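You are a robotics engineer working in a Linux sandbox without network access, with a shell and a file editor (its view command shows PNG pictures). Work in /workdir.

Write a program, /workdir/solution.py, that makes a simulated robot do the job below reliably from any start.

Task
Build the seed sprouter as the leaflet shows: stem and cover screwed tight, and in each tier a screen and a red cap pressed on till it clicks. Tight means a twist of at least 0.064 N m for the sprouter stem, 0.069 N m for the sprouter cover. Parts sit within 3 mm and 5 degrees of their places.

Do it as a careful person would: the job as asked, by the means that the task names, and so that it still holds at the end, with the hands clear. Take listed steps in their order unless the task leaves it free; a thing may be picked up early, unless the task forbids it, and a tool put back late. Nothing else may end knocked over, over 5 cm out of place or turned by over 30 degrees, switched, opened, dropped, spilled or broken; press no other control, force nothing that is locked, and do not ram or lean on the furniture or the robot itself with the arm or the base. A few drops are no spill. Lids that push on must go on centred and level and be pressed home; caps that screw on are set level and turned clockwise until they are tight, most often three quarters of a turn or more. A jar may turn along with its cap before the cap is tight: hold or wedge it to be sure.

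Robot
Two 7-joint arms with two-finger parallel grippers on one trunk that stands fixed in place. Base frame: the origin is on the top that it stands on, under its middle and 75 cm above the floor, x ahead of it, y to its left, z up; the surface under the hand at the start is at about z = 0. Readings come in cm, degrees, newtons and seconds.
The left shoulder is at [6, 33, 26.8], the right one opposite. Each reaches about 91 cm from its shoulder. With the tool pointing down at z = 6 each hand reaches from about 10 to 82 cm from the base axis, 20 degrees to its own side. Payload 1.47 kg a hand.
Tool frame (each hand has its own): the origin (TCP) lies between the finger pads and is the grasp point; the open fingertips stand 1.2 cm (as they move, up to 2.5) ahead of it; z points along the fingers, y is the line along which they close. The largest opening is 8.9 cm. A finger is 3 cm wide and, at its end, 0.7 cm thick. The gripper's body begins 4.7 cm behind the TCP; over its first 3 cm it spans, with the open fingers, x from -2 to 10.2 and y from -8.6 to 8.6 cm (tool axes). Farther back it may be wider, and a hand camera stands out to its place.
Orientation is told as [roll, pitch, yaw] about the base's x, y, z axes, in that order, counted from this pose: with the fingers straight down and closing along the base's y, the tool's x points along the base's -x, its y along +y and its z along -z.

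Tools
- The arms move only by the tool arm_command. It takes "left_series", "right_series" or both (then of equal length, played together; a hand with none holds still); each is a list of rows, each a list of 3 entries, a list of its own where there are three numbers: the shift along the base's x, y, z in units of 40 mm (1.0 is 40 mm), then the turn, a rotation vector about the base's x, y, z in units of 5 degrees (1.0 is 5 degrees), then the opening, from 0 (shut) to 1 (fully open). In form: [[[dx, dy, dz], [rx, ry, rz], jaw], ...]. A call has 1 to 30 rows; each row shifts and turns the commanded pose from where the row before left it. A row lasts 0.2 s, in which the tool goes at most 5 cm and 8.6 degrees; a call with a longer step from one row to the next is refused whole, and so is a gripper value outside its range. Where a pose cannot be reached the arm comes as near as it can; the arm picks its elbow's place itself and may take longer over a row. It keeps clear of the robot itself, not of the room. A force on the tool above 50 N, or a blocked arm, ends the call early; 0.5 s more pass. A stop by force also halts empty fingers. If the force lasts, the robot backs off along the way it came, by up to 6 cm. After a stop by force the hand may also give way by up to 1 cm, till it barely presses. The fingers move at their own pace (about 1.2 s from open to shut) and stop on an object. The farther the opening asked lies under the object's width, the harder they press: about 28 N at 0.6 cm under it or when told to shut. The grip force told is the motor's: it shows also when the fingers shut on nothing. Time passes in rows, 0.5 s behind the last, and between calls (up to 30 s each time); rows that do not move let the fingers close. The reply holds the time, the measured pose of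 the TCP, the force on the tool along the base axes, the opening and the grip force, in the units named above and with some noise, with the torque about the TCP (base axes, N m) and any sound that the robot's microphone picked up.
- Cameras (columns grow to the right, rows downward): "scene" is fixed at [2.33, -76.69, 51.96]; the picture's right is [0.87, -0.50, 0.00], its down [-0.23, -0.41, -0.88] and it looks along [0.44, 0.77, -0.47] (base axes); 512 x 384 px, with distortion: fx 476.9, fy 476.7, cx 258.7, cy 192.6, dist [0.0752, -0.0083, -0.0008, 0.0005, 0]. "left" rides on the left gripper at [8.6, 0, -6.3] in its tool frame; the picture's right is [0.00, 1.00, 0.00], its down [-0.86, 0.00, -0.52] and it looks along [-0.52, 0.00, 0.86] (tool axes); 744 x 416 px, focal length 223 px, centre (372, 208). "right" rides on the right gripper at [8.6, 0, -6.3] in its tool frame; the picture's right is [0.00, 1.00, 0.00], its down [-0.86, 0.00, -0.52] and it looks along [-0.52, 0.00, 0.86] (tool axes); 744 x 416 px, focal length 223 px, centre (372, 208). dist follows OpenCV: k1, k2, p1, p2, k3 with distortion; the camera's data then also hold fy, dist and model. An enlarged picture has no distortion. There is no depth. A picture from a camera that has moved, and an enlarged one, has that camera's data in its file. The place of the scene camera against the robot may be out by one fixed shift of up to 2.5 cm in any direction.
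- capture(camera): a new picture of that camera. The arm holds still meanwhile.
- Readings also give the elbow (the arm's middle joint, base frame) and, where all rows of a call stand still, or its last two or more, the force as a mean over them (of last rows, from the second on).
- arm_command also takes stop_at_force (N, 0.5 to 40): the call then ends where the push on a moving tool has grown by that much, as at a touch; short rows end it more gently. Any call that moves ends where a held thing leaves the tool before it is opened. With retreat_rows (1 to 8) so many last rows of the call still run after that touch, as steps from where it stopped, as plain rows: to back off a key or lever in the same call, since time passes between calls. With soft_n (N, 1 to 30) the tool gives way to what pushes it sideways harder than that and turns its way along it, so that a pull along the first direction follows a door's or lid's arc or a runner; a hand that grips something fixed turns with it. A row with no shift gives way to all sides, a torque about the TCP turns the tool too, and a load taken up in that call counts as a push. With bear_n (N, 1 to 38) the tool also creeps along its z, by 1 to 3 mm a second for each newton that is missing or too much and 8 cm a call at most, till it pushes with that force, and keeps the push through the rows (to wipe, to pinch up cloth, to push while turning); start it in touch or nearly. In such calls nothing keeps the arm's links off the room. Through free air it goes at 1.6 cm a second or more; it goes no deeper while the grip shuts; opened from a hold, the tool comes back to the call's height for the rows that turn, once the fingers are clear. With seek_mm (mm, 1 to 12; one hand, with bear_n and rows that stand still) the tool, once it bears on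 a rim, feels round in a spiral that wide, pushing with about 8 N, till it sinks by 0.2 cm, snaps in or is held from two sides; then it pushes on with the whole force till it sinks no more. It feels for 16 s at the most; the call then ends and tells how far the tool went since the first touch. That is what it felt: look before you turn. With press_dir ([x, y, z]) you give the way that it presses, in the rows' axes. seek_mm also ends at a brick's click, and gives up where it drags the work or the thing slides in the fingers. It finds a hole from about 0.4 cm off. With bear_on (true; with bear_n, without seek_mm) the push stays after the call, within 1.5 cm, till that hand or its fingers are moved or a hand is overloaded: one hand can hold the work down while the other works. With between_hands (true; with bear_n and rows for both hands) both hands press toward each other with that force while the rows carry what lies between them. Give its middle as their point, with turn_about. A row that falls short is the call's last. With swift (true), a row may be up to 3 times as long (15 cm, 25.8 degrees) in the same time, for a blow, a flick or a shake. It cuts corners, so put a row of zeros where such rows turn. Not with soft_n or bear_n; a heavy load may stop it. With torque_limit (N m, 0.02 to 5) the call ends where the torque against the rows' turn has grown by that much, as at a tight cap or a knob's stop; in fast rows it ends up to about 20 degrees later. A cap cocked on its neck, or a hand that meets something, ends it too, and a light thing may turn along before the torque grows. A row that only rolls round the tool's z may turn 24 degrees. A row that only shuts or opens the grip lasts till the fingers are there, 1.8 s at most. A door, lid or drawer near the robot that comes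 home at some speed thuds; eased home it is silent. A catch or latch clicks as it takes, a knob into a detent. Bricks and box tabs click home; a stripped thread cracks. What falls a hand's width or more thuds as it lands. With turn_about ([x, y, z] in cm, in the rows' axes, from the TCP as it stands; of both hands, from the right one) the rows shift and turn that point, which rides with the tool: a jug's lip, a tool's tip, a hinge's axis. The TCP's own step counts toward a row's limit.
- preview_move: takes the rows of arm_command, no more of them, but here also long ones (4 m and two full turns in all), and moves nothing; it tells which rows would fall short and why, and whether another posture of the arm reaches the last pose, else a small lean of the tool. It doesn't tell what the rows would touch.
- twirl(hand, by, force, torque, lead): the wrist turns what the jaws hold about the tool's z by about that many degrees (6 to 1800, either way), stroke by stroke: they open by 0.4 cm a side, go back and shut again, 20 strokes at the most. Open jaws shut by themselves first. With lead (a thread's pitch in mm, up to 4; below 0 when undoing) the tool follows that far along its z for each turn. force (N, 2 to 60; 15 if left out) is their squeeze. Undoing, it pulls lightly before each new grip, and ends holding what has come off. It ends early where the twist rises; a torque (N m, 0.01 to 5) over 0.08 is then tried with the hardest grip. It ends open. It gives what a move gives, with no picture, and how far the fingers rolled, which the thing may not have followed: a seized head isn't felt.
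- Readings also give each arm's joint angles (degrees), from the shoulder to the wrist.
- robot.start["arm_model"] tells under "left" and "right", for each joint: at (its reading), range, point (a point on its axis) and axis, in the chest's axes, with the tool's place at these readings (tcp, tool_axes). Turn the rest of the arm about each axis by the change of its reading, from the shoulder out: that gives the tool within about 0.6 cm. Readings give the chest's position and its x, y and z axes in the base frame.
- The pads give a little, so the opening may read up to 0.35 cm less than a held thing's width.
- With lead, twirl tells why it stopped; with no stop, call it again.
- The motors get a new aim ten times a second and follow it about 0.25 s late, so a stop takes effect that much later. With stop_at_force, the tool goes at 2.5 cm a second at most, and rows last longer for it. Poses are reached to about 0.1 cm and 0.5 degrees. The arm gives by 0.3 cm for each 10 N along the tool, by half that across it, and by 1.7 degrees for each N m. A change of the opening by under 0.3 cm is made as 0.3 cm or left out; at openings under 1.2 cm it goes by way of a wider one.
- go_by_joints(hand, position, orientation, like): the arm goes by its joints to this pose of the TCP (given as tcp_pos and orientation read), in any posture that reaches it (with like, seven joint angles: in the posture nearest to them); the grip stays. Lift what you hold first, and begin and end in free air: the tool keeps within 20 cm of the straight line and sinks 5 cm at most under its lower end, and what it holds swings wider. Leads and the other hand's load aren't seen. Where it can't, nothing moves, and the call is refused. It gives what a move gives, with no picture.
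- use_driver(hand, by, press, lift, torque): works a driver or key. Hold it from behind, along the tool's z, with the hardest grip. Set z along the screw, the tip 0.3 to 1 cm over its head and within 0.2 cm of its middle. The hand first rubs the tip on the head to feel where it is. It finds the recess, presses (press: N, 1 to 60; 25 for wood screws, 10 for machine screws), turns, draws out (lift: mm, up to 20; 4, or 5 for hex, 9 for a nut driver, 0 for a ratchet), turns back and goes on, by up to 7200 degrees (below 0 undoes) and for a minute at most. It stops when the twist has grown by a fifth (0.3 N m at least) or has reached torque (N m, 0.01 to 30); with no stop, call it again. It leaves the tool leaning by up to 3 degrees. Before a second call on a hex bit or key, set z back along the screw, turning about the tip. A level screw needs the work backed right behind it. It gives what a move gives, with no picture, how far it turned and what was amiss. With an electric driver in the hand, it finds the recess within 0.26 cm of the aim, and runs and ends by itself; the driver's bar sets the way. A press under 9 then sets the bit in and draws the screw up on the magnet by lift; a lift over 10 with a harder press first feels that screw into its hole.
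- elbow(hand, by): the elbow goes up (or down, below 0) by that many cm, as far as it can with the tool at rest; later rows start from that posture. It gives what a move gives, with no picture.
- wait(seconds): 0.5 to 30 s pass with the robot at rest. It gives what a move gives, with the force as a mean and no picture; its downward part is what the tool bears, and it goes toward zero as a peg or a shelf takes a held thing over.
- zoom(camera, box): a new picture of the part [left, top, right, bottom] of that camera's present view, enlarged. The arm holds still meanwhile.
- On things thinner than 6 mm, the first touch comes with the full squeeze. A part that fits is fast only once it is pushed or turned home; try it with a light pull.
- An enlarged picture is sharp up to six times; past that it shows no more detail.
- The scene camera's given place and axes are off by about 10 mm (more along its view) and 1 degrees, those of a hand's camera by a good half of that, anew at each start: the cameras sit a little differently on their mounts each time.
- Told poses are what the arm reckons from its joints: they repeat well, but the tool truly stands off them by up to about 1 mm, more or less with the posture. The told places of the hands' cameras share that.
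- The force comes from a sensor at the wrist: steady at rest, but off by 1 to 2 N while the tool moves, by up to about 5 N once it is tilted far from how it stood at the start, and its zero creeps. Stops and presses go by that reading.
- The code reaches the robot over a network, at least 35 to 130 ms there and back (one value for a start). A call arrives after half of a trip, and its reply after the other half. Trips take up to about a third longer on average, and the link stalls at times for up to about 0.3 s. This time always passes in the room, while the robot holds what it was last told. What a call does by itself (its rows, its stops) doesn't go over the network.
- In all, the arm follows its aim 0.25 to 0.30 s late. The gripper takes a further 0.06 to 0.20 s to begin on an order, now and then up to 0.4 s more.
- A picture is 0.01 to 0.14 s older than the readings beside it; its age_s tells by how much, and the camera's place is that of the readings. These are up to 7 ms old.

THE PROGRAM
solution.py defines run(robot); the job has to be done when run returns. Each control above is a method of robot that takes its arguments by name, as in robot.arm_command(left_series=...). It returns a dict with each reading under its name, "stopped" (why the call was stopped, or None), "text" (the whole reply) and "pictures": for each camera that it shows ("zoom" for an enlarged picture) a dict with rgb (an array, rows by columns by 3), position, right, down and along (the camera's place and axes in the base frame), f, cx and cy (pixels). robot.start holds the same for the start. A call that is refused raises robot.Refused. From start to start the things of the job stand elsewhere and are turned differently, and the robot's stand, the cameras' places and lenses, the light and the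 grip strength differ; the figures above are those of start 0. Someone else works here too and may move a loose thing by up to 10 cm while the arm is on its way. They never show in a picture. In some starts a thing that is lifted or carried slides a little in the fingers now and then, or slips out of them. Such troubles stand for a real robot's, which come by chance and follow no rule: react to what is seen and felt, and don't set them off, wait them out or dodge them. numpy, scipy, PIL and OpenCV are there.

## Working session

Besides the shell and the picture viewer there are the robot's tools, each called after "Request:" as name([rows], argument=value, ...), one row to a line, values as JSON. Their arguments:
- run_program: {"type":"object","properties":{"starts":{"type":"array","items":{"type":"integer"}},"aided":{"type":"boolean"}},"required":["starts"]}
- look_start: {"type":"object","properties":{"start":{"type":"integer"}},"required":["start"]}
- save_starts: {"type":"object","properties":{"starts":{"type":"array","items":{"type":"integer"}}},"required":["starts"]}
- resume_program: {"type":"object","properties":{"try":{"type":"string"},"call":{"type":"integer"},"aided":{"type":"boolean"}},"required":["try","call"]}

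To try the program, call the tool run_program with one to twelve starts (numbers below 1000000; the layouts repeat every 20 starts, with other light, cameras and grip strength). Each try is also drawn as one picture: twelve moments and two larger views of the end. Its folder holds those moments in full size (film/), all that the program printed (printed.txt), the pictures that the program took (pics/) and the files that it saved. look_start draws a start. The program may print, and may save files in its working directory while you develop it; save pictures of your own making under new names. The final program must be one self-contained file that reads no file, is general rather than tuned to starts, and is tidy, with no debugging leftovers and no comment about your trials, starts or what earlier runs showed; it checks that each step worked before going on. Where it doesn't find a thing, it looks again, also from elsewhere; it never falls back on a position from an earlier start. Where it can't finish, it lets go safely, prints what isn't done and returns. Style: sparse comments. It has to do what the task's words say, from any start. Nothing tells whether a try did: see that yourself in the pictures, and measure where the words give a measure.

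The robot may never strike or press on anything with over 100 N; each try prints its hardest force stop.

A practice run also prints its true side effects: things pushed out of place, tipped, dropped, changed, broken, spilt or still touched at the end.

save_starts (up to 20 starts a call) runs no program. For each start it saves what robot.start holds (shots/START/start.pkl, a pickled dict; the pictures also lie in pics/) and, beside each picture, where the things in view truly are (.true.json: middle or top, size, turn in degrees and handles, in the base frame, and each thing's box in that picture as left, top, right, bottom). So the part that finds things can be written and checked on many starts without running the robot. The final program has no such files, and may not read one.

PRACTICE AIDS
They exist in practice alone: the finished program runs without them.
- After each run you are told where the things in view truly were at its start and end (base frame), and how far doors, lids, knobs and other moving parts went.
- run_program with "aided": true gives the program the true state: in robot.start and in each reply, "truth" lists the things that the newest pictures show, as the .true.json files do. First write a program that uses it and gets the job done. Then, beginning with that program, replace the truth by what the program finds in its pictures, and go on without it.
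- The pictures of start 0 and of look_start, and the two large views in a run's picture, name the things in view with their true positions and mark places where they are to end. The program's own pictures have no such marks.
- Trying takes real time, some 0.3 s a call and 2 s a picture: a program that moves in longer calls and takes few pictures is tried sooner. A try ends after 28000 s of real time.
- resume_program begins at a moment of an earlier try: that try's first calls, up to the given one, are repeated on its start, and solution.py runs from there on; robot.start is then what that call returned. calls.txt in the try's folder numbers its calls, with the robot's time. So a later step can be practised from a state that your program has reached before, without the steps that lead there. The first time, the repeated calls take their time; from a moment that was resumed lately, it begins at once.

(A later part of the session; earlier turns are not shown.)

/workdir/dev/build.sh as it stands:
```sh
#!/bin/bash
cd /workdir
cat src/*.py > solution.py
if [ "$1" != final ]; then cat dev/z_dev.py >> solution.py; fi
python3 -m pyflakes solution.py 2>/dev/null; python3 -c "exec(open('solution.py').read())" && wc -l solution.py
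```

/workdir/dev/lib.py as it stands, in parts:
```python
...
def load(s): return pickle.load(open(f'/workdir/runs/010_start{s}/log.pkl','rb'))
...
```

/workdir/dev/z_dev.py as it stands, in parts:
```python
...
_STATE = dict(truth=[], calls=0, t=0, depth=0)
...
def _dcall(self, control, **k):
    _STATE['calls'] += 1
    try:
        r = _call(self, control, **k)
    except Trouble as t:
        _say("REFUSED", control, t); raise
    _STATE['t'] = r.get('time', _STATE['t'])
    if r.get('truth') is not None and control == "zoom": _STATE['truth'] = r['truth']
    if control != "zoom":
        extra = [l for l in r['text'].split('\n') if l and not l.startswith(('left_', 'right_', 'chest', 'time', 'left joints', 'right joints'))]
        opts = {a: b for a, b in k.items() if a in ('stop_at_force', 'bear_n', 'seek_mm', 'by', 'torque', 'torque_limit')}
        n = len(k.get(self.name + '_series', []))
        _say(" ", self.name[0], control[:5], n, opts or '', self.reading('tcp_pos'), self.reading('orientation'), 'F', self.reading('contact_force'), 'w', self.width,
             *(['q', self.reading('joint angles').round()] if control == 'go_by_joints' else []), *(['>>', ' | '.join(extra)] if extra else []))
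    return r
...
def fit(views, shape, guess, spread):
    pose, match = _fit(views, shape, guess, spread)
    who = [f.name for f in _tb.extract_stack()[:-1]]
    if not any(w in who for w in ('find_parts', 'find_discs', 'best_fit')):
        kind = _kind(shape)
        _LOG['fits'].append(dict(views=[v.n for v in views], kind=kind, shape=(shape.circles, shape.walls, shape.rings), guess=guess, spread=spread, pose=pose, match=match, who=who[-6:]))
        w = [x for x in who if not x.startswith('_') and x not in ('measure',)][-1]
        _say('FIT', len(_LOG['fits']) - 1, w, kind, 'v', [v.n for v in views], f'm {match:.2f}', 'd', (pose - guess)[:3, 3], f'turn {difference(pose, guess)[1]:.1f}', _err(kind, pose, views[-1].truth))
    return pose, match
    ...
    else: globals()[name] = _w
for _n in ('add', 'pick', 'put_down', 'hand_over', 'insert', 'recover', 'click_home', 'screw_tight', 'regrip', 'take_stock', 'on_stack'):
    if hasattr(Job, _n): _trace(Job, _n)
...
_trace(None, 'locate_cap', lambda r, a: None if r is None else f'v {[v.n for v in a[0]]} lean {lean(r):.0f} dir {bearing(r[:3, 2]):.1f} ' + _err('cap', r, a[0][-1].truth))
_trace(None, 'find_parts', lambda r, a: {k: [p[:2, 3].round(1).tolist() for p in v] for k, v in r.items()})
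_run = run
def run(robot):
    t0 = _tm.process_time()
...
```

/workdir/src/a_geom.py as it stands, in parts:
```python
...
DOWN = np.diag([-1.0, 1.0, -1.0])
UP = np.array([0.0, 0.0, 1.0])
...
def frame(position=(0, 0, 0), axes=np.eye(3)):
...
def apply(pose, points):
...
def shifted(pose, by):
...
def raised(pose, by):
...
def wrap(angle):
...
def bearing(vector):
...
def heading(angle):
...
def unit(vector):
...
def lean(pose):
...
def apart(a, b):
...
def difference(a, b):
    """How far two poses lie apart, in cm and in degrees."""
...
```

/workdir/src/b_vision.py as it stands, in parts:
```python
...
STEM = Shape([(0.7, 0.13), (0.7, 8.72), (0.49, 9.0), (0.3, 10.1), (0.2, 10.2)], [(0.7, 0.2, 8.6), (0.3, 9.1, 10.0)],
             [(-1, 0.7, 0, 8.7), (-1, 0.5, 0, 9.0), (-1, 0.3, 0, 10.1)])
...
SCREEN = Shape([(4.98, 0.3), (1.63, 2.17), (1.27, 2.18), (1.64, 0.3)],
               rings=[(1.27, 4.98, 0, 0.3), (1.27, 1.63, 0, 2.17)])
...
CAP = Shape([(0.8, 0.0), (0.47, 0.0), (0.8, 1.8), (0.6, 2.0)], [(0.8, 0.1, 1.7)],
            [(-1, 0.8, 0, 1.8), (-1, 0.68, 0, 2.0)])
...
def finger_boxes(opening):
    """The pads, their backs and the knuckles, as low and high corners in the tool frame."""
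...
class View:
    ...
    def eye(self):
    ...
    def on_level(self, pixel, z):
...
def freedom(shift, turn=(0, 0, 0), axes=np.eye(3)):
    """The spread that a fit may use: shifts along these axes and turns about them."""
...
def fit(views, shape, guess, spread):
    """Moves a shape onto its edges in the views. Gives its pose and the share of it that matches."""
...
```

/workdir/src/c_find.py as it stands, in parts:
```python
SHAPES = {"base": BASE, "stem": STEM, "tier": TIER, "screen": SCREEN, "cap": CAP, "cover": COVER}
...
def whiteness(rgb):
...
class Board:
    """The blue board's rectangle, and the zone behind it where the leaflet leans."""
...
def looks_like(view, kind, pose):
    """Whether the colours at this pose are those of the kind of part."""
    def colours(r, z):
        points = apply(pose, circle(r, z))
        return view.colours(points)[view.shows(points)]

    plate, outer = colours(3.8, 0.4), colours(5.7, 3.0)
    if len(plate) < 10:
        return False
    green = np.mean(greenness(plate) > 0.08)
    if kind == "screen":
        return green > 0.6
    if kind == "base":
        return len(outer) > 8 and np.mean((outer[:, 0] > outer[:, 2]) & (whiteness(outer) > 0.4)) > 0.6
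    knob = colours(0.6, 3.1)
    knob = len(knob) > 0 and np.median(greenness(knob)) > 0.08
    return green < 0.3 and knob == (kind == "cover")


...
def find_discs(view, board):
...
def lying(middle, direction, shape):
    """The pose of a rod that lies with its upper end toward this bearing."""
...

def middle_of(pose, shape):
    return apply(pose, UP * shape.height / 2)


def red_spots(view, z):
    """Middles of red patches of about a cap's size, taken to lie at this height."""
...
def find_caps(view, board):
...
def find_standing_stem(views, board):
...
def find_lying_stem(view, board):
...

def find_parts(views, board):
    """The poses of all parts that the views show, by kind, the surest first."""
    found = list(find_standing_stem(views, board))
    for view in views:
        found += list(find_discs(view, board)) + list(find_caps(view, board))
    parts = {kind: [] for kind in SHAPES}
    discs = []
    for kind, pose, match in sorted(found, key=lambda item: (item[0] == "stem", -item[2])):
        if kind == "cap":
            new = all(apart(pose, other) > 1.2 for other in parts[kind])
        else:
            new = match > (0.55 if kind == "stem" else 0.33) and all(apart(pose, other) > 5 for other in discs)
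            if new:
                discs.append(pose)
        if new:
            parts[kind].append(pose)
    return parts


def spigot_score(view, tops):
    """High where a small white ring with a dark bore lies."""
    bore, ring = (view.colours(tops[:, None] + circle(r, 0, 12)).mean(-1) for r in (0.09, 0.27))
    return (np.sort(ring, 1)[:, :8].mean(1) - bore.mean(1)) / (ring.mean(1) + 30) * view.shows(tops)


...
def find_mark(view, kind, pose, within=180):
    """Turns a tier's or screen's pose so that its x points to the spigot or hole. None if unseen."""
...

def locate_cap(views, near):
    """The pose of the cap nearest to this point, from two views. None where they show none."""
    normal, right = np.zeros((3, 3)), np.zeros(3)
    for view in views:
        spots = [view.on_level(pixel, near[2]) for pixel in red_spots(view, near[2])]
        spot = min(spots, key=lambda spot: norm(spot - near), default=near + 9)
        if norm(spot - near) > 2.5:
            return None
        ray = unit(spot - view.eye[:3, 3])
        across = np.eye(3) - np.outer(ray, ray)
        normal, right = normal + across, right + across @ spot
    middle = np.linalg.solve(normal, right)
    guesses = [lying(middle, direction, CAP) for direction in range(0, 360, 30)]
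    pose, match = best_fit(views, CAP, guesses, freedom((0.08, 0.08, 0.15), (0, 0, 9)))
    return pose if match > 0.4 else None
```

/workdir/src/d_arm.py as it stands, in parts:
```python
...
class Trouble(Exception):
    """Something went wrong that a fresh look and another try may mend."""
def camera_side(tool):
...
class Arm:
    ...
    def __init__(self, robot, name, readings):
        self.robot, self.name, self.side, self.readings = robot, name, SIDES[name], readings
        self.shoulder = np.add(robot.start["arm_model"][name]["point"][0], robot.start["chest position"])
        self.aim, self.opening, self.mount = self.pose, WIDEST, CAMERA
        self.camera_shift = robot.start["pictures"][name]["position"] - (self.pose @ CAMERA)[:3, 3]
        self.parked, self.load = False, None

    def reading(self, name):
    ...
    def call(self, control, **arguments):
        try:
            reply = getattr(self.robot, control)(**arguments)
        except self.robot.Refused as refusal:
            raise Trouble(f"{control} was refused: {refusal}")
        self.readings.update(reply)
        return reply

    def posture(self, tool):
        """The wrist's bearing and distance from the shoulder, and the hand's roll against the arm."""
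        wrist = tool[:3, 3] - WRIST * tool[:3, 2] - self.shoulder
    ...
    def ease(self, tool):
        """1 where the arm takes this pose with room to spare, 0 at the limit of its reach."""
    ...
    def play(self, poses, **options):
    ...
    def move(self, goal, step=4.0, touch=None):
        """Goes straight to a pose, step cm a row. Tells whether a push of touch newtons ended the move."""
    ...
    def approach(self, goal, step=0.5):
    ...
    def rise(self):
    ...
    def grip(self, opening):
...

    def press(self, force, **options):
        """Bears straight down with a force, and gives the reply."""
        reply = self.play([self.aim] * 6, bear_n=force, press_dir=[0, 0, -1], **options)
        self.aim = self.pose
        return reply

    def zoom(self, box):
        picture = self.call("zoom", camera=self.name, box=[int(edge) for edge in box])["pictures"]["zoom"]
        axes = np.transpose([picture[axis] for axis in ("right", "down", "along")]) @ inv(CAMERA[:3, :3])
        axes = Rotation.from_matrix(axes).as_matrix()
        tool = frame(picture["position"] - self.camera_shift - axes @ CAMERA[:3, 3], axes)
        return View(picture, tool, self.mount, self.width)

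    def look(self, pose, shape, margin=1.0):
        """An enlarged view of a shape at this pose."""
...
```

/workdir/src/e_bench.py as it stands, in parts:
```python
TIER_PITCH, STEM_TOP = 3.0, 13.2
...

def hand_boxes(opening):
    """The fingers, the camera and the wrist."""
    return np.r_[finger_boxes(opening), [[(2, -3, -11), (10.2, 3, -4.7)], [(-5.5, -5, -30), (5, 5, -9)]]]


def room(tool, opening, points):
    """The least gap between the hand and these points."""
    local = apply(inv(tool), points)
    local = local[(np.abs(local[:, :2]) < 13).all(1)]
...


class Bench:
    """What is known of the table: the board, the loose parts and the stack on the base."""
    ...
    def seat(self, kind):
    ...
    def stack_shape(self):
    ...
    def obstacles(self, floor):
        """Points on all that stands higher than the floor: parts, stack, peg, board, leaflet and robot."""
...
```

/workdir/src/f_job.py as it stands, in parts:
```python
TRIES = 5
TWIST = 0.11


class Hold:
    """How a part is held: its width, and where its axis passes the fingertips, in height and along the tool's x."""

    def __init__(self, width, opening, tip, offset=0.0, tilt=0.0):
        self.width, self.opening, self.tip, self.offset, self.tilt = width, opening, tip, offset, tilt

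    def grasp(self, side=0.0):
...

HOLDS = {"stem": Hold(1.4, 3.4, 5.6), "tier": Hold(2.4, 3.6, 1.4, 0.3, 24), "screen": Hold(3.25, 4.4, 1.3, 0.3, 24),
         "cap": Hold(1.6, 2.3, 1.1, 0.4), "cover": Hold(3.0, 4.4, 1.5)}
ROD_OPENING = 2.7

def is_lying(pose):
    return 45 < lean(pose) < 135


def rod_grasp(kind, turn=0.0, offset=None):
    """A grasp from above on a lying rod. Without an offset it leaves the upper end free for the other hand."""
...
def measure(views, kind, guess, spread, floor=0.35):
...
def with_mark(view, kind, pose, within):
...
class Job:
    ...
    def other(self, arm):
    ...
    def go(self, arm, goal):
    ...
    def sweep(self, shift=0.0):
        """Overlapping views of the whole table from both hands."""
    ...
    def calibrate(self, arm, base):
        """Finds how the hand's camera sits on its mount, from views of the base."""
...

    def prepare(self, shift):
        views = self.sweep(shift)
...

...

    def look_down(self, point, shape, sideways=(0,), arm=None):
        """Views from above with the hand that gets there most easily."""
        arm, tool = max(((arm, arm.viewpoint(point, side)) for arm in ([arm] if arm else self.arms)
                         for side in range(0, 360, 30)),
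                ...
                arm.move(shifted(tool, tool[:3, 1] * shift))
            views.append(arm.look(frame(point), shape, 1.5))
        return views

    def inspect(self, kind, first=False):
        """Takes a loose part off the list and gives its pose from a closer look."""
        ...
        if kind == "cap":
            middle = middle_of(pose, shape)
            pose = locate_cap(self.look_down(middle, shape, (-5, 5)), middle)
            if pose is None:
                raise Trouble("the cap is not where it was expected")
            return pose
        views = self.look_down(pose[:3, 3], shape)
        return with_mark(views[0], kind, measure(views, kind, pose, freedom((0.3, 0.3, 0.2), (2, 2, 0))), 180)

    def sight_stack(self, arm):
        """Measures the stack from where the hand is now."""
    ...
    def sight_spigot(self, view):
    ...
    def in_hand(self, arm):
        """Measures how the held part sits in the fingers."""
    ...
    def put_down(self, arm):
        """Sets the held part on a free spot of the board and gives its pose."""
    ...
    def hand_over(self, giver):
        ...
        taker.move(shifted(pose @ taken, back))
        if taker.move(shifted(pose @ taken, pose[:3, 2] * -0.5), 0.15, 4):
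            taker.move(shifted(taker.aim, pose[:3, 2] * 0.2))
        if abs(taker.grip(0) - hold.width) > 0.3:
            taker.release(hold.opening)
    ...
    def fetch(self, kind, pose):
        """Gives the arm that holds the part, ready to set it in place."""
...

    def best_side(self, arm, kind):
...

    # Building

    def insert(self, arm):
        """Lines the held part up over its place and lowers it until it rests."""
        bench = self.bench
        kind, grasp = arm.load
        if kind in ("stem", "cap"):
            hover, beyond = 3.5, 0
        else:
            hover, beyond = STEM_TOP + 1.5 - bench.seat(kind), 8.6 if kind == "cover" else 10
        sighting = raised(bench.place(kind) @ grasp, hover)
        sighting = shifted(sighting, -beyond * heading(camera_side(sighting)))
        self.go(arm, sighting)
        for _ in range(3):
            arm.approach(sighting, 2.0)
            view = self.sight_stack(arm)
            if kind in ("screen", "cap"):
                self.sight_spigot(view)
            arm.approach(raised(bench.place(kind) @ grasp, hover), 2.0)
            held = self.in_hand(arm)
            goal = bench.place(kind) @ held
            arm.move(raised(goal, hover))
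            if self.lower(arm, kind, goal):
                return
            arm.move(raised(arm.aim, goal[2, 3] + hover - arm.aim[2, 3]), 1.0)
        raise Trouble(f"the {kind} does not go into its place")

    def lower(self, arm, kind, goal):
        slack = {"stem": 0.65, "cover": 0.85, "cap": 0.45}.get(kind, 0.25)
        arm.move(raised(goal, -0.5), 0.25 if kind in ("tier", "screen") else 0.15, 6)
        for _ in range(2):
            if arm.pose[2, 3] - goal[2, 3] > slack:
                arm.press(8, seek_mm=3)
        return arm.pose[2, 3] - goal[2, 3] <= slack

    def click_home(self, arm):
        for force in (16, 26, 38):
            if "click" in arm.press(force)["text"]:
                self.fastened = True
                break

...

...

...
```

View /workdir/runs/014_start0/film.png

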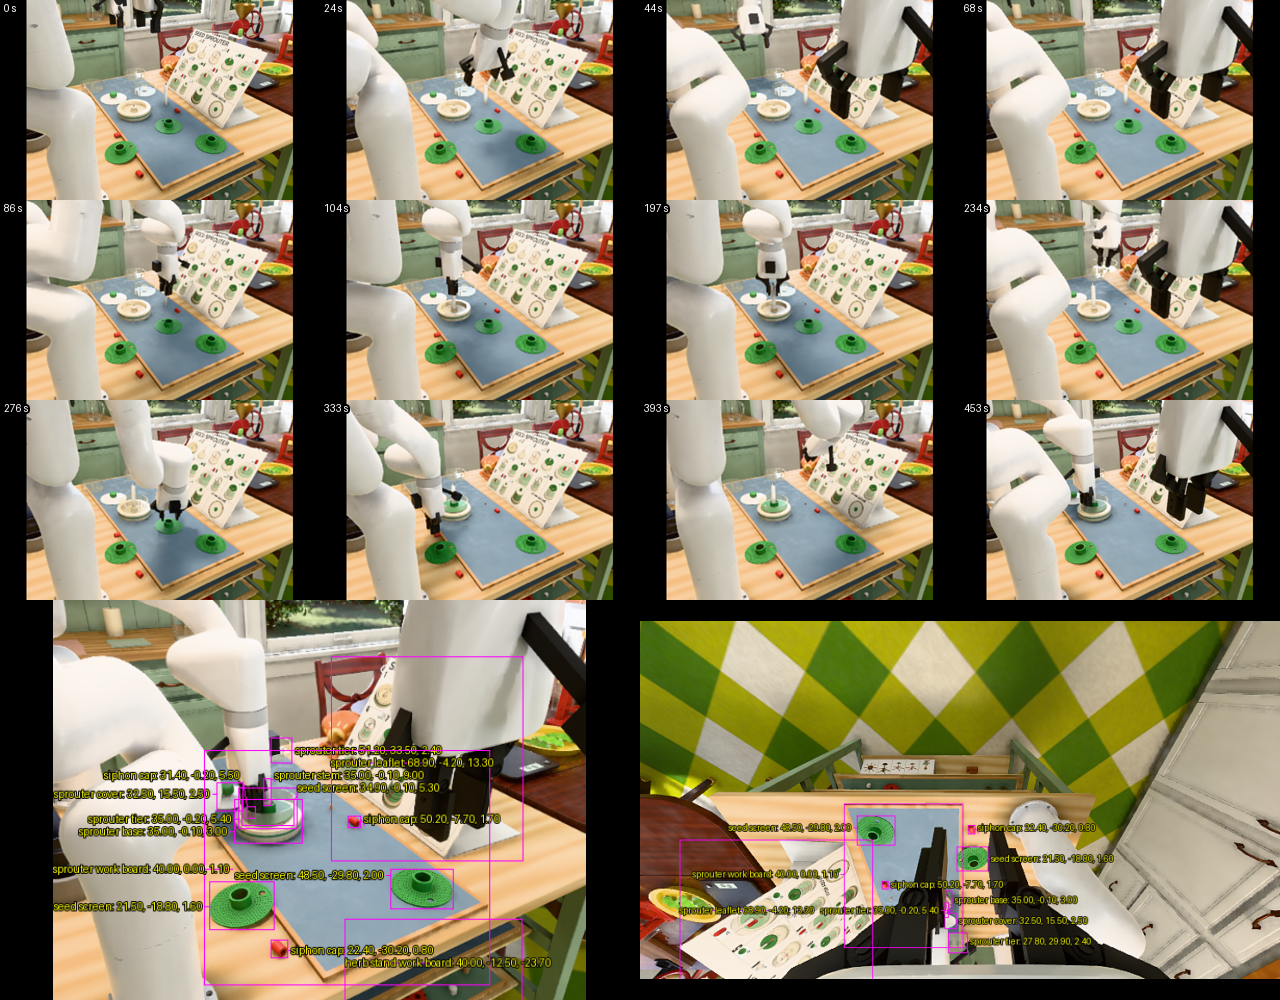

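```bash
cd /workdir; python3 - <<'E'
p='src/d_arm.py'; s=open(p).read()
s=s.replace('''        self.parked, self.load = False, None
''','''        self.parked, self.load, self.clicked = False, None, False
''')
s=s.replace('''        self.readings.update(reply)
        return reply
''','''        self.readings.update(reply)
        sounds = " ".join(line for line in reply["text"].splitlines() if line.startswith("heard"))
        self.clicked |= "snap" in sounds or "click" in sounds
        return reply
''')
old=s[s.index('    def press(self'):s.index('    def zoom(self')]
s=s.replace(old,'''    def seek(self):
        """Feels round for the hole under the held part."""
        self.play([self.aim] * 6, bear_n=8, seek_mm=3, press_dir=[0, 0, -1])
        self.aim = raised(self.pose, -0.25)

''')
open(p,'w').write(s)

p='src/c_find.py'; s=open(p).read()
old=s[s.index('def find_parts'):s.index('def spigot_score')]
s=s.replace(old,'''def behind_stack(view, point, base, height):
    sight = np.linspace(point, view.eye[:3, 3], 80) - base[:3, 3]
    return np.any((norm(sight[:, :2], axis=1) < 5) & (sight[:, 2] < height))


def find_parts(views, board, base, height):
    """The base, and the loose parts by kind, the surest first. height is that of the stack on the base."""
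    parts = {kind: [] for kind in SHAPES}

    def collect(found, floor, gap, rivals):
        for kind, pose, match in sorted(found, key=lambda item: -item[2]):
            if match > floor and all(apart(pose, other) > gap for rival in rivals for other in parts[rival]):
                parts[kind].append(pose)

    discs = ("base", "tier", "screen", "cover")
    collect([found for view in views for found in find_discs(view, board)], 0.33, 5, discs)
    base = (parts["base"] + [base])[0]
    collect([found for view in views for found in find_caps(view, board)
             if not behind_stack(view, middle_of(found[1], CAP), base, height)], 0, 1.2, ["cap"])
    if height < STEM.height:
        collect(find_standing_stem(views, board), 0.55, 5, discs + ("stem",))
        if not parts["stem"]:
            collect([found for view in views for found in find_lying_stem(view, board)], 0.5, 2, ["stem"])
    del parts["base"]
    return base, {kind: [pose for pose in poses if apart(pose, base) > 6.5 or is_lying(pose)]
                  for kind, poses in parts.items()}


''')
s=s.replace('''def middle_of(''','''def is_lying(pose):
    return 45 < lean(pose) < 135


def middle_of(''')
s=s.replace("(whiteness(outer) > 0.4)) > 0.6","(whiteness(outer) > 0.4)) > 0.45")
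old=s[s.index('def locate_cap'):]
s=s.replace(old,'''def locate_cap(views, near, reach=2.5):
    """The pose of a cap that two views show within reach of this point, at about its height, or None."""
    rays = [[(view.eye[:3, 3], view.on_level(pixel, near[2])) for pixel in red_spots(view, near[2])] for view in views]
    middles = [crossing(first, second) for first in rays[0] for second in rays[1]]
    middles = [middle for middle, miss in middles
               if miss < 0.6 and norm((middle - near)[:2]) < reach and -1.5 < middle[2] - near[2] < 3]
    if not middles:
        return None
    middle = min(middles, key=lambda middle: norm(middle - near))
    fits = [fit(views, CAP, lying(middle, direction, CAP), freedom((0.08, 0.08, 0.15), (0, 0, 9)))
            for direction in range(0, 360, 30)]
    fits += [fit(views, CAP, frame(middle, axes) @ frame(-UP), freedom((0.08, 0.08, 0.15), (1, 1, 0)))
             for axes in (np.eye(3), DOWN)]
    pose, match = max(fits, key=lambda found: found[1])
    return pose if match > 0.35 else None


''')
open(p,'w').write(s)

p='src/a_geom.py'; s=open(p).read()
s+='''def crossing(*lines):
    """Where lines, each through two points, come closest, and by how much they miss each other."""
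    across = [np.eye(3) - np.outer(unit(b - a), unit(b - a)) for a, b in lines]
    point = np.linalg.solve(sum(across), sum(m @ a for m, (a, _) in zip(across, lines)))
    return point, sum(norm(m @ (a - point)) for m, (a, _) in zip(across, lines))


'''
open(p,'w').write(s)

p='src/f_job.py'; s=open(p).read()
s=s.replace('''def is_lying(pose):
    return 45 < lean(pose) < 135


''','')
old=s[s.index('    def prepare(self'):s.index('    def look_down')]
s=s.replace(old,'''    def prepare(self):
        for shift in SWEEP_SHIFTS:
            try:
                views = self.sweep(shift)
                board = Board([view for _, view in views])
                bases = [found for _, view in views for found in find_discs(view, board) if found[0] == "base"]
                if not bases:
                    raise Trouble("the base was not found")
                base = max(bases, key=lambda found: found[2])[1]
                for arm in self.arms[::-1]:
                    base = self.calibrate(arm, base)
                self.bench = Bench(board, base)
                return self.take_stock(views)
            except Trouble as trouble:
                print(f"Looking again: {trouble}.")
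        raise Trouble("the base could not be measured")

    def take_stock(self, views):
        for arm, view in views:
            view.mount = arm.mount
        views = [view for _, view in views]
        bench = self.bench
        bench.board = Board(views)
        bench.base, bench.parts = find_parts(views, bench.board, bench.base, bench.stack_shape().height)

''')
s=s.replace("TRIES = 5\n","TRIES = 6\nSWEEP_SHIFTS = (0, -7, 7)\nSEQUENCE = [\"stem\"] + [\"tier\", \"screen\", \"cap\"] * 3 + [\"cover\"]\n")
s=s.replace('''        views = self.look_down(pose[:3, 3], shape)
        return with_mark(views[0], kind, measure(views, kind, pose, freedom((0.3, 0.3, 0.2), (2, 2, 0))), 180)
''','''        views = self.look_down(pose, shape)
        turn = (1, 1, 4) if is_lying(pose) else (2, 2, 0)
        return with_mark(views[0], kind, measure(views, kind, pose, freedom((0.3, 0.3, 0.2), turn)), 180)
''')
s=s.replace('''            middle = middle_of(pose, shape)
            pose = locate_cap(self.look_down(middle, shape, (-5, 5)), middle)
''','''            pose = locate_cap(self.look_down(pose, shape, (-5, 5)), middle_of(pose, shape))
''')
s=s.replace('''    def look_down(self, point, shape, sideways=(0,), arm=None):
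        """Views from above with the hand that gets there most easily."""
''','''    def look_down(self, pose, shape, sideways=(0,), arm=None):
        """Views from above with the hand that gets there most easily."""
        point = middle_of(pose, shape)
''').replace("views.append(arm.look(frame(point), shape, 1.5))","views.append(arm.look(pose, shape, 1.5))")
s=s.replace('''        if taker.move(shifted(pose @ taken, pose[:3, 2] * -0.5), 0.15, 4):
            taker.move(shifted(taker.aim, pose[:3, 2] * 0.2))
''','''        taker.move(shifted(pose @ taken, pose[:3, 2] * -0.9), 0.15, 3)
        taker.move(shifted(taker.aim, pose[:3, 2] * 0.3))
''')
s=s[:s.index('    # Building')]+'''    # Building

    def insert(self, arm):
        """Lines the held part up over its place and lowers it until it rests. Gives how far above its seat."""
        bench = self.bench
        kind, grasp = arm.load
        if kind in ("stem", "cap"):
            hover, beyond = 3.5, 0
        else:
            hover, beyond = STEM_TOP + 1.5 - bench.seat(kind), 8.6 if kind == "cover" else 10
        sighting = raised(bench.place(kind) @ grasp, hover)
        sighting = shifted(sighting, -beyond * heading(camera_side(sighting)))
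        self.go(arm, sighting)
        for _ in range(3):
            arm.approach(sighting, 2.0)
            view = self.sight_stack(arm)
            if kind in ("screen", "cap"):
                self.sight_spigot(view)
            place = bench.place(kind)
            if beyond:
                arm.approach(raised(place @ grasp, hover), 2.0)
            goal = place @ self.in_hand(arm)
            if room(goal, HOLDS[kind].opening, bench.obstacles(place[2, 3])) < -0.1:
                raise Trouble(f"the {kind} has slid too far in the fingers")
            arm.move(raised(goal, hover))
            arm.move(raised(goal, -0.6), 0.25 if kind in ("tier", "screen") else 0.15, 6)
            for seeks_left in (2, 1, 0):
                height = arm.pose[2, 3] - goal[2, 3]
                if height < HOLDS[kind].slack:
                    return height
                if seeks_left:
                    arm.seek()
            arm.move(raised(arm.aim, hover - height), 1.0)
        raise Trouble(f"the {kind} does not go into its place")

    def press_until_click(self, arm, forces):
        for force in forces:
            if not arm.clicked:
                arm.move(raised(arm.aim, -0.5 - 0.05 * force), 0.15, force)
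        self.fastened = arm.clicked

    def push_cap(self, pose):
        """Presses a cap that sits on its spigot with the shut fingertips."""
        tool = raised(frame(pose[:3, 3], self.bench.place("cap")[:3, :3]), CAP.height - HOLDS["cap"].tip)
        tool = tool @ HOLDS["cap"].grasp()
        arm = max(self.arms, key=lambda arm: arm.ease(tool) + 0.5 * (not arm.parked))
        self.go(arm, tool)
        arm.grip(0)
        arm.approach(raised(tool, 1.5), 2.0)
        arm.clicked = False
        arm.move(raised(tool, -1), 0.15, 5)
        self.press_until_click(arm, (20, 30, 40))
        return arm

    def screw_tight(self, arm, kind, tool):
        arm.approach(tool, 0.5)
        for _ in range(6):
            stopped = arm.call("twirl", hand=arm.name, by=1800, lead=THREAD_LEAD, torque=TWIST)["stopped"]
            arm.aim, arm.opening = arm.pose, arm.width
            if stopped:
                self.fastened = "torque asked for" in stopped
                break
        arm.grip(HOLDS[kind].opening)

    def install(self, kind, found):
        """Brings a part home, from the table or from where it was found on the stack. Gives the arm used."""
        hold, place = HOLDS[kind], self.bench.place(kind)
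        if found is not None and kind == "cap" and lean(found) < 15 and apart(found, place) < 0.5:
            return self.push_cap(found)
        if found is not None and kind in ("stem", "cover"):
            arm = max(self.arms, key=lambda arm: (not arm.parked))
            tool = raised(place, found[2, 3] - place[2, 3]) @ hold.grasp(self.best_side(arm, kind))
            self.go(arm, tool)
            arm.grip(hold.opening)
            self.screw_tight(arm, kind, tool)
            return arm
        arm = self.fetch(kind, self.inspect(kind) if found is None else found)
        grasp, arm.clicked = arm.load[1], False
        height = self.insert(arm)
        arm.load = None
        try:
            if kind == "cap":
                self.press_until_click(arm, (13, 20))
        finally:
            arm.grip(hold.opening)
        if kind in ("stem", "cover"):
            self.screw_tight(arm, kind, raised(self.bench.place(kind), height) @ grasp)
        return arm

    def on_stack(self, kind, arm=None):
        """The pose of the part that is due next, if it is on the stack at all."""
        place, shape = self.bench.place(kind), SHAPES[kind]
        views = self.look_down(place, shape, arm=arm)
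        guesses = [raised(place, z) for z in ((0, 1.3) if kind == "screen" else (0,))]
        pose, match = max((fit(views, shape, guess, freedom((0.2, 0.2, 0.3), (1, 1, 0))) for guess in guesses),
                          key=lambda found: found[1])
        if kind == "tier":
            return find_mark(views[0], kind, pose) if match > 0.25 else None
        if match > 0.45:
            return pose
        if kind == "cap":
            floor = self.bench.place("screen")
            return locate_cap(self.look_down(floor, SCREEN, (-5, 5)), apply(floor, UP * 1.1), 5.5)
        return None

    def is_home(self, kind, pose):
        if pose is None or kind in ("stem", "cap", "cover") and not self.fastened:
            return False
        place = self.bench.place(kind)
        turn = wrap(bearing(pose[:3, 0]) - bearing(place[:3, 0]))
        return difference(pose, place)[0] < 0.6 and lean(pose) < 4 and (kind != "tier" or abs(turn) < 2.5)

    def clear_hands(self):
        for arm in sorted(self.arms, key=lambda arm: arm.load is not None):
            arm.rise()
        for arm in self.arms:
            if arm.load and arm.width > 0.7:
                self.put_down(arm)
            arm.load = None

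    def add(self, kind):
        self.fastened, found, setbacks = False, None, 0
        for attempt in range(TRIES):
            try:
                if attempt and found is None:
                    self.clear_hands()
                    self.take_stock(self.sweep(SWEEP_SHIFTS[setbacks % 3]))
                    setbacks += 1
                    found = self.on_stack(kind)
                if not self.is_home(kind, found):
                    arm = self.install(kind, found)
                    arm.move(raised(arm.aim, 3), 0.8)
                    found = self.on_stack(kind, arm)
                if self.is_home(kind, found):
                    if kind == "tier":
                        self.bench.facing = bearing(found[:3, 0])
                    return self.bench.stack.append(kind)
                print(f"The {kind} is not home yet.")
            except Trouble as trouble:
                print(f"Looking again: {trouble}.")
                found = None
        raise Trouble(f"the {kind} could not be fitted")

    def leave(self):
        for step in [self.clear_hands] + [arm.park for arm in self.arms]:
            try:
                step()
            except Trouble as trouble:
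                print(f"While leaving: {trouble}.")


def run(robot):
    job = Job(robot)
    try:
        job.prepare()
        for kind in SEQUENCE:
            job.add(kind)
        print("The sprouter is built.")
    except Trouble as trouble:
        done = len(job.bench.stack) if job.bench else 0
        print(f"Stopped: {trouble}. Not fitted: {', '.join(SEQUENCE[done:])}.")
    job.leave()
'''
s=s.replace('''    def __init__(self, width, opening, tip, offset=0.0, tilt=0.0):
        self.width, self.opening, self.tip, self.offset, self.tilt = width, opening, tip, offset, tilt
''','''    def __init__(self, width, opening, tip, offset=0.0, tilt=0.0, slack=0.3):
        self.width, self.opening, self.tip, self.offset, self.tilt = width, opening, tip, offset, tilt
        self.slack = slack
''')
s=s.replace('''HOLDS = {"stem": Hold(1.4, 3.4, 5.6), "tier": Hold(2.4, 3.6, 1.4, 0.3, 24), "screen": Hold(3.25, 4.4, 1.3, 0.3, 24),
         "cap": Hold(1.6, 2.3, 1.1, 0.4), "cover": Hold(3.0, 4.4, 1.5)}''','''HOLDS = {"stem": Hold(1.4, 3.0, 5.6, slack=0.65), "tier": Hold(2.4, 3.6, 1.4, 0.3, 24),
         "screen": Hold(3.25, 4.4, 1.3, 0.3, 24), "cap": Hold(1.6, 2.2, 1.1, 0.4, slack=0.5),
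         "cover": Hold(3.0, 4.4, 1.5, slack=0.85)}''')
s=s.replace("TWIST = 0.11\n","TWIST, THREAD_LEAD = 0.11, 1.0\n")
open(p,'w').write(s)

p='dev/z_dev.py'; s=open(p).read()
s=s.replace("lambda r, a: {k: [p[:2, 3].round(1).tolist() for p in v] for k, v in r.items()})","lambda r, a: (r[0][:3, 3], {k: [middle_of(p, SHAPES[k])[:2].round(1).tolist() for p in v] for k, v in r[1].items()}))")
s=s.replace("('find_parts', 'find_discs', 'best_fit')","('find_parts', 'find_discs', 'best_fit', 'locate_cap')")
s=s.replace("'recover', 'click_home', 'screw_tight', 'regrip',","'clear_hands', 'push_cap', 'screw_tight', 'leave',")
s=s.replace("x not in ('measure',)","x not in ('measure', '<genexpr>')")
s=s.replace("' | '.join(extra)]","_re.sub(r'stopped in row (\\d+) .\\w+ hand.: the force on the tool changed by as much.*?tool got', r'TOUCH\\1', ' | '.join(extra))]")
s=s.replace('''_run = run
''','''_leave = Job.leave
def _dleave(self):
    _leave(self)
    if self.bench and _STATE['truth']: self.take_stock(self.sweep()); _leave(self)
Job.leave = _dleave
_run = run
''')
open(p,'w').write(s)
E
dev/build.sh; sed -n '/^    def choose_grasp/,/^    # Building/p' src/f_job.py | head -5; python3 - <<'E'
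exec(open('/workdir/src/a_geom.py').read()+open('/workdir/src/b_vision.py').read()+open('/workdir/src/c_find.py').read()+open('/workdir/src/d_arm.py').read()+open('/workdir/src/e_bench.py').read()+open('/workdir/src/f_job.py').read())
import pickle
class B(Board):
    def __init__(s): s.low=np.array([25,-38.]); s.high=np.array([55,38.])
b=Bench(B(),frame([35,0,.9]))
for kind in SEQUENCE:
    pl=b.place(kind); pts=b.obstacles(pl[2,3])
    print(kind,len(pts),[round(float(room(pl@HOLDS[kind].grasp(s),HOLDS[kind].opening,pts)),2) for s in ((0,) if kind=='cap' else (0,40,75))])
    b.stack.append(kind)
E
```

```text
1401 solution.py
    def choose_grasp(self, kind, pose):
        """The arm and the camera's side that suit both taking an upright part and setting it in place."""
        hold, place = HOLDS[kind], self.bench.place(kind)
        points = self.bench.obstacles(pose[2, 3])
        ways = []
stem 3552 [3.0, 3.0, 3.0]
tier 4403 [-0.92, -0.92, -0.92]
screen 4920 [-0.74, -0.74, -0.74]
cap 4864 [0.16]
tier 3678 [1.1, 1.1, 1.11]
screen 4195 [0.78, 0.75, 0.82]
cap 4139 [0.16]
tier 2964 [1.1, 1.1, 1.11]
screen 3481 [0.78, 0.75, 0.82]
cap 3425 [0.16]
cover 2250 [1.9, 1.9, 1.9]
```

```bash
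cd /workdir; python3 - <<'E'
import glob
exec(''.join(open(f).read() for f in sorted(glob.glob('/workdir/src/*.py'))))
np.set_printoptions(precision=2,suppress=True)
class B(Board):
    def __init__(s): s.low=np.array([25,-38.]); s.high=np.array([55,38.])
b=Bench(B(),frame([35,0,.9])); b.stack=['stem']
pl=b.place('tier'); pts=b.obstacles(pl[2,3]); tool=pl@HOLDS['tier'].grasp(0); local=apply(inv(tool),pts)
for low,high in hand_boxes(3.6):
    d=np.maximum(low-local,local-high).max(1); i=d.argmin(); print(low,high,d[i].round(2),pts[i],local[i])
print(tool)
E
```

```text
[-1.55  1.8  -1.4 ] [1.55 2.5  2.5 ] 1.1 [35.    0.7  10.62] [ 2.46  0.7  -2.36]
[-1.55 -2.5  -1.4 ] [ 1.55 -1.8   2.5 ] 1.1 [35.   -0.7  10.62] [ 2.46 -0.7  -2.36]
[-1.1  1.8 -4.7] [1.1 3.2 1.1] 1.1 [35.    0.7   9.62] [ 2.06  0.7  -1.45]
[-1.1 -3.2 -4.7] [ 1.1 -1.8  1.1] 1.1 [35.   -0.7   9.62] [ 2.06 -0.7  -1.45]
[-1.7  1.8 -4.7] [ 1.7  5.  -1.1] 1.1 [35.    0.7  10.62] [ 2.46  0.7  -2.36]
[-1.7 -5.  -4.7] [ 1.7 -1.8 -1.1] 1.1 [35.   -0.7  10.62] [ 2.46 -0.7  -2.36]
[ -2.1  -6.  -12. ] [ 2.1  6.  -4.7] 0.53 [35.7  0.  12.6] [ 2.63  0.   -4.45]
[  2.  -3. -11.] [10.2  3.  -4.7] -0.92 [35.2  0.  14.1] [ 3.7   0.   -5.62]
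[ -5.5  -5.  -30. ] [ 5.  5. -9.] 3.38 [35.2  0.  14.1] [ 3.7   0.   -5.62]
[[-0.91  0.   -0.41 36.29]
 [ 0.    1.    0.   -0.  ]
 [ 0.41  0.   -0.91  7.46]
 [ 0.    0.    0.    1.  ]]
```

```bash
cd /workdir; python3 - <<'E'
p='src/e_bench.py'; s=open(p).read()
old=s[s.index('def hand_boxes'):s.index('def room')]
s=s.replace(old,'''def hand_boxes(opening):
    """The fingers, the camera, its bracket and the wrist."""
    return np.r_[finger_boxes(opening), [[(7, -2.5, -9), (10.2, 2.5, -4.7)], [(2, -2, -14), (10.2, 2, -8)],
                                         [(-5.5, -5, -30), (5, 5, -9)]]]


''')
open(p,'w').write(s)
E
python3 - <<'E'
import glob,pickle,time
exec(''.join(open(f).read() for f in sorted(glob.glob('/workdir/src/*.py'))))
np.set_printoptions(precision=2,suppress=True)
class B(Board):
    def __init__(s): s.low=np.array([25,-38.]); s.high=np.array([55,38.])
b=Bench(B(),frame([35,0,.9]))
for kind in SEQUENCE[:4]:
    pl=b.place(kind); pts=b.obstacles(pl[2,3])
    print(kind,len(pts),[round(float(room(pl@HOLDS[kind].grasp(s),HOLDS[kind].opening,pts)),2) for s in ((0,) if kind=='cap' else (0,40,75))])
    b.stack.append(kind)
import json
print(json.load(open(glob.glob('/workdir/shots/3/pics/*scene.true.json')[0]))[:2] if glob.glob('/workdir/shots/3/pics/*scene.true.json') else glob.glob('/workdir/shots/3/*/*'))
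E
dev/build.sh
```

```text
stem 3552 [3.0, 3.0, 3.0]
tier 4403 [0.53, 0.53, 0.54]
screen 4920 [0.45, 0.45, 0.45]
cap 4864 [0.16]
1402 solution.py
Traceback (most recent call last):
  File "<stdin>", line 12, in <module>
KeyError: slice(None, 2, None)
```

```bash
cd /workdir; python3 - <<'E'
import json,glob
f=glob.glob('/workdir/shots/3/pics/*scene.true.json')[0]; d=json.load(open(f)); print(list(d)); 
for k,v in d.items():
    print(k, str(v)[:1500])
E
```

```text
['time_s', 'things']
time_s 0.0
things [{'name': 'sprouter tier', 'centre': [49.0, 8.7, 2.4], 'size': [11.0, 11.0, 3.0], 'yaw': 98.0, 'tilt': 0, 'foot_top_z': [0.9, 3.9], 'box': [290, 192, 332, 221]}, {'name': 'seed screen', 'centre': [49.6, -10.4, 2.0], 'size': [10.0, 10.0, 2.2], 'yaw': 71.0, 'tilt': 0, 'foot_top_z': [0.9, 3.1], 'box': [336, 232, 386, 258]}, {'name': 'sprouter tier', 'centre': [47.7, 32.3, 2.4], 'size': [11.0, 11.0, 3.0], 'yaw': -170.0, 'tilt': 0, 'foot_top_z': [0.9, 3.9], 'box': [250, 165, 289, 188]}, {'name': 'seed screen', 'centre': [49.5, -28.9, 2.0], 'size': [10.0, 10.0, 2.2], 'yaw': -131.0, 'tilt': 0, 'foot_top_z': [0.9, 3.1], 'box': [392, 277, 456, 313]}, {'name': 'seed screen', 'centre': [33.0, -28.5, 2.0], 'size': [10.0, 10.0, 2.2], 'yaw': -90.0, 'tilt': 0, 'foot_top_z': [0.9, 3.1], 'box': [305, 295, 370, 337]}, {'name': 'sprouter stem', 'centre': [49.5, 0.0, 6.0], 'size': [1.4, 1.4, 10.2], 'yaw': -90.0, 'tilt': 0, 'foot_top_z': [0.9, 11.1], 'box': [330, 183, 339, 227]}, {'name': 'siphon cap', 'centre': [30.3, -18.9, 1.7], 'size': [1.6, 1.6, 2.0], 'yaw': 124.0, 'tilt': 90, 'foot_top_z': [0.9, 2.5], 'box': [288, 277, 301, 291]}, {'name': 'siphon cap', 'centre': [21.9, -11.7, 0.8], 'size': [1.6, 1.6, 2.0], 'yaw': -49.0, 'tilt': 90, 'foot_top_z': [0.0, 1.6], 'box': [228, 271, 242, 282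]}, {'name': 'siphon cap', 'centre': [39.6, -9.4, 1.7], 'size': [1.6, 1.6, 2.0], 'yaw': 134.0, 'tilt': 90, 'foot_top_z': [0.9, 2.5], 'box': [310, 243, 321, 255]}, {'name': 'sprouter cover', 'centre': [32.5, 15.
```

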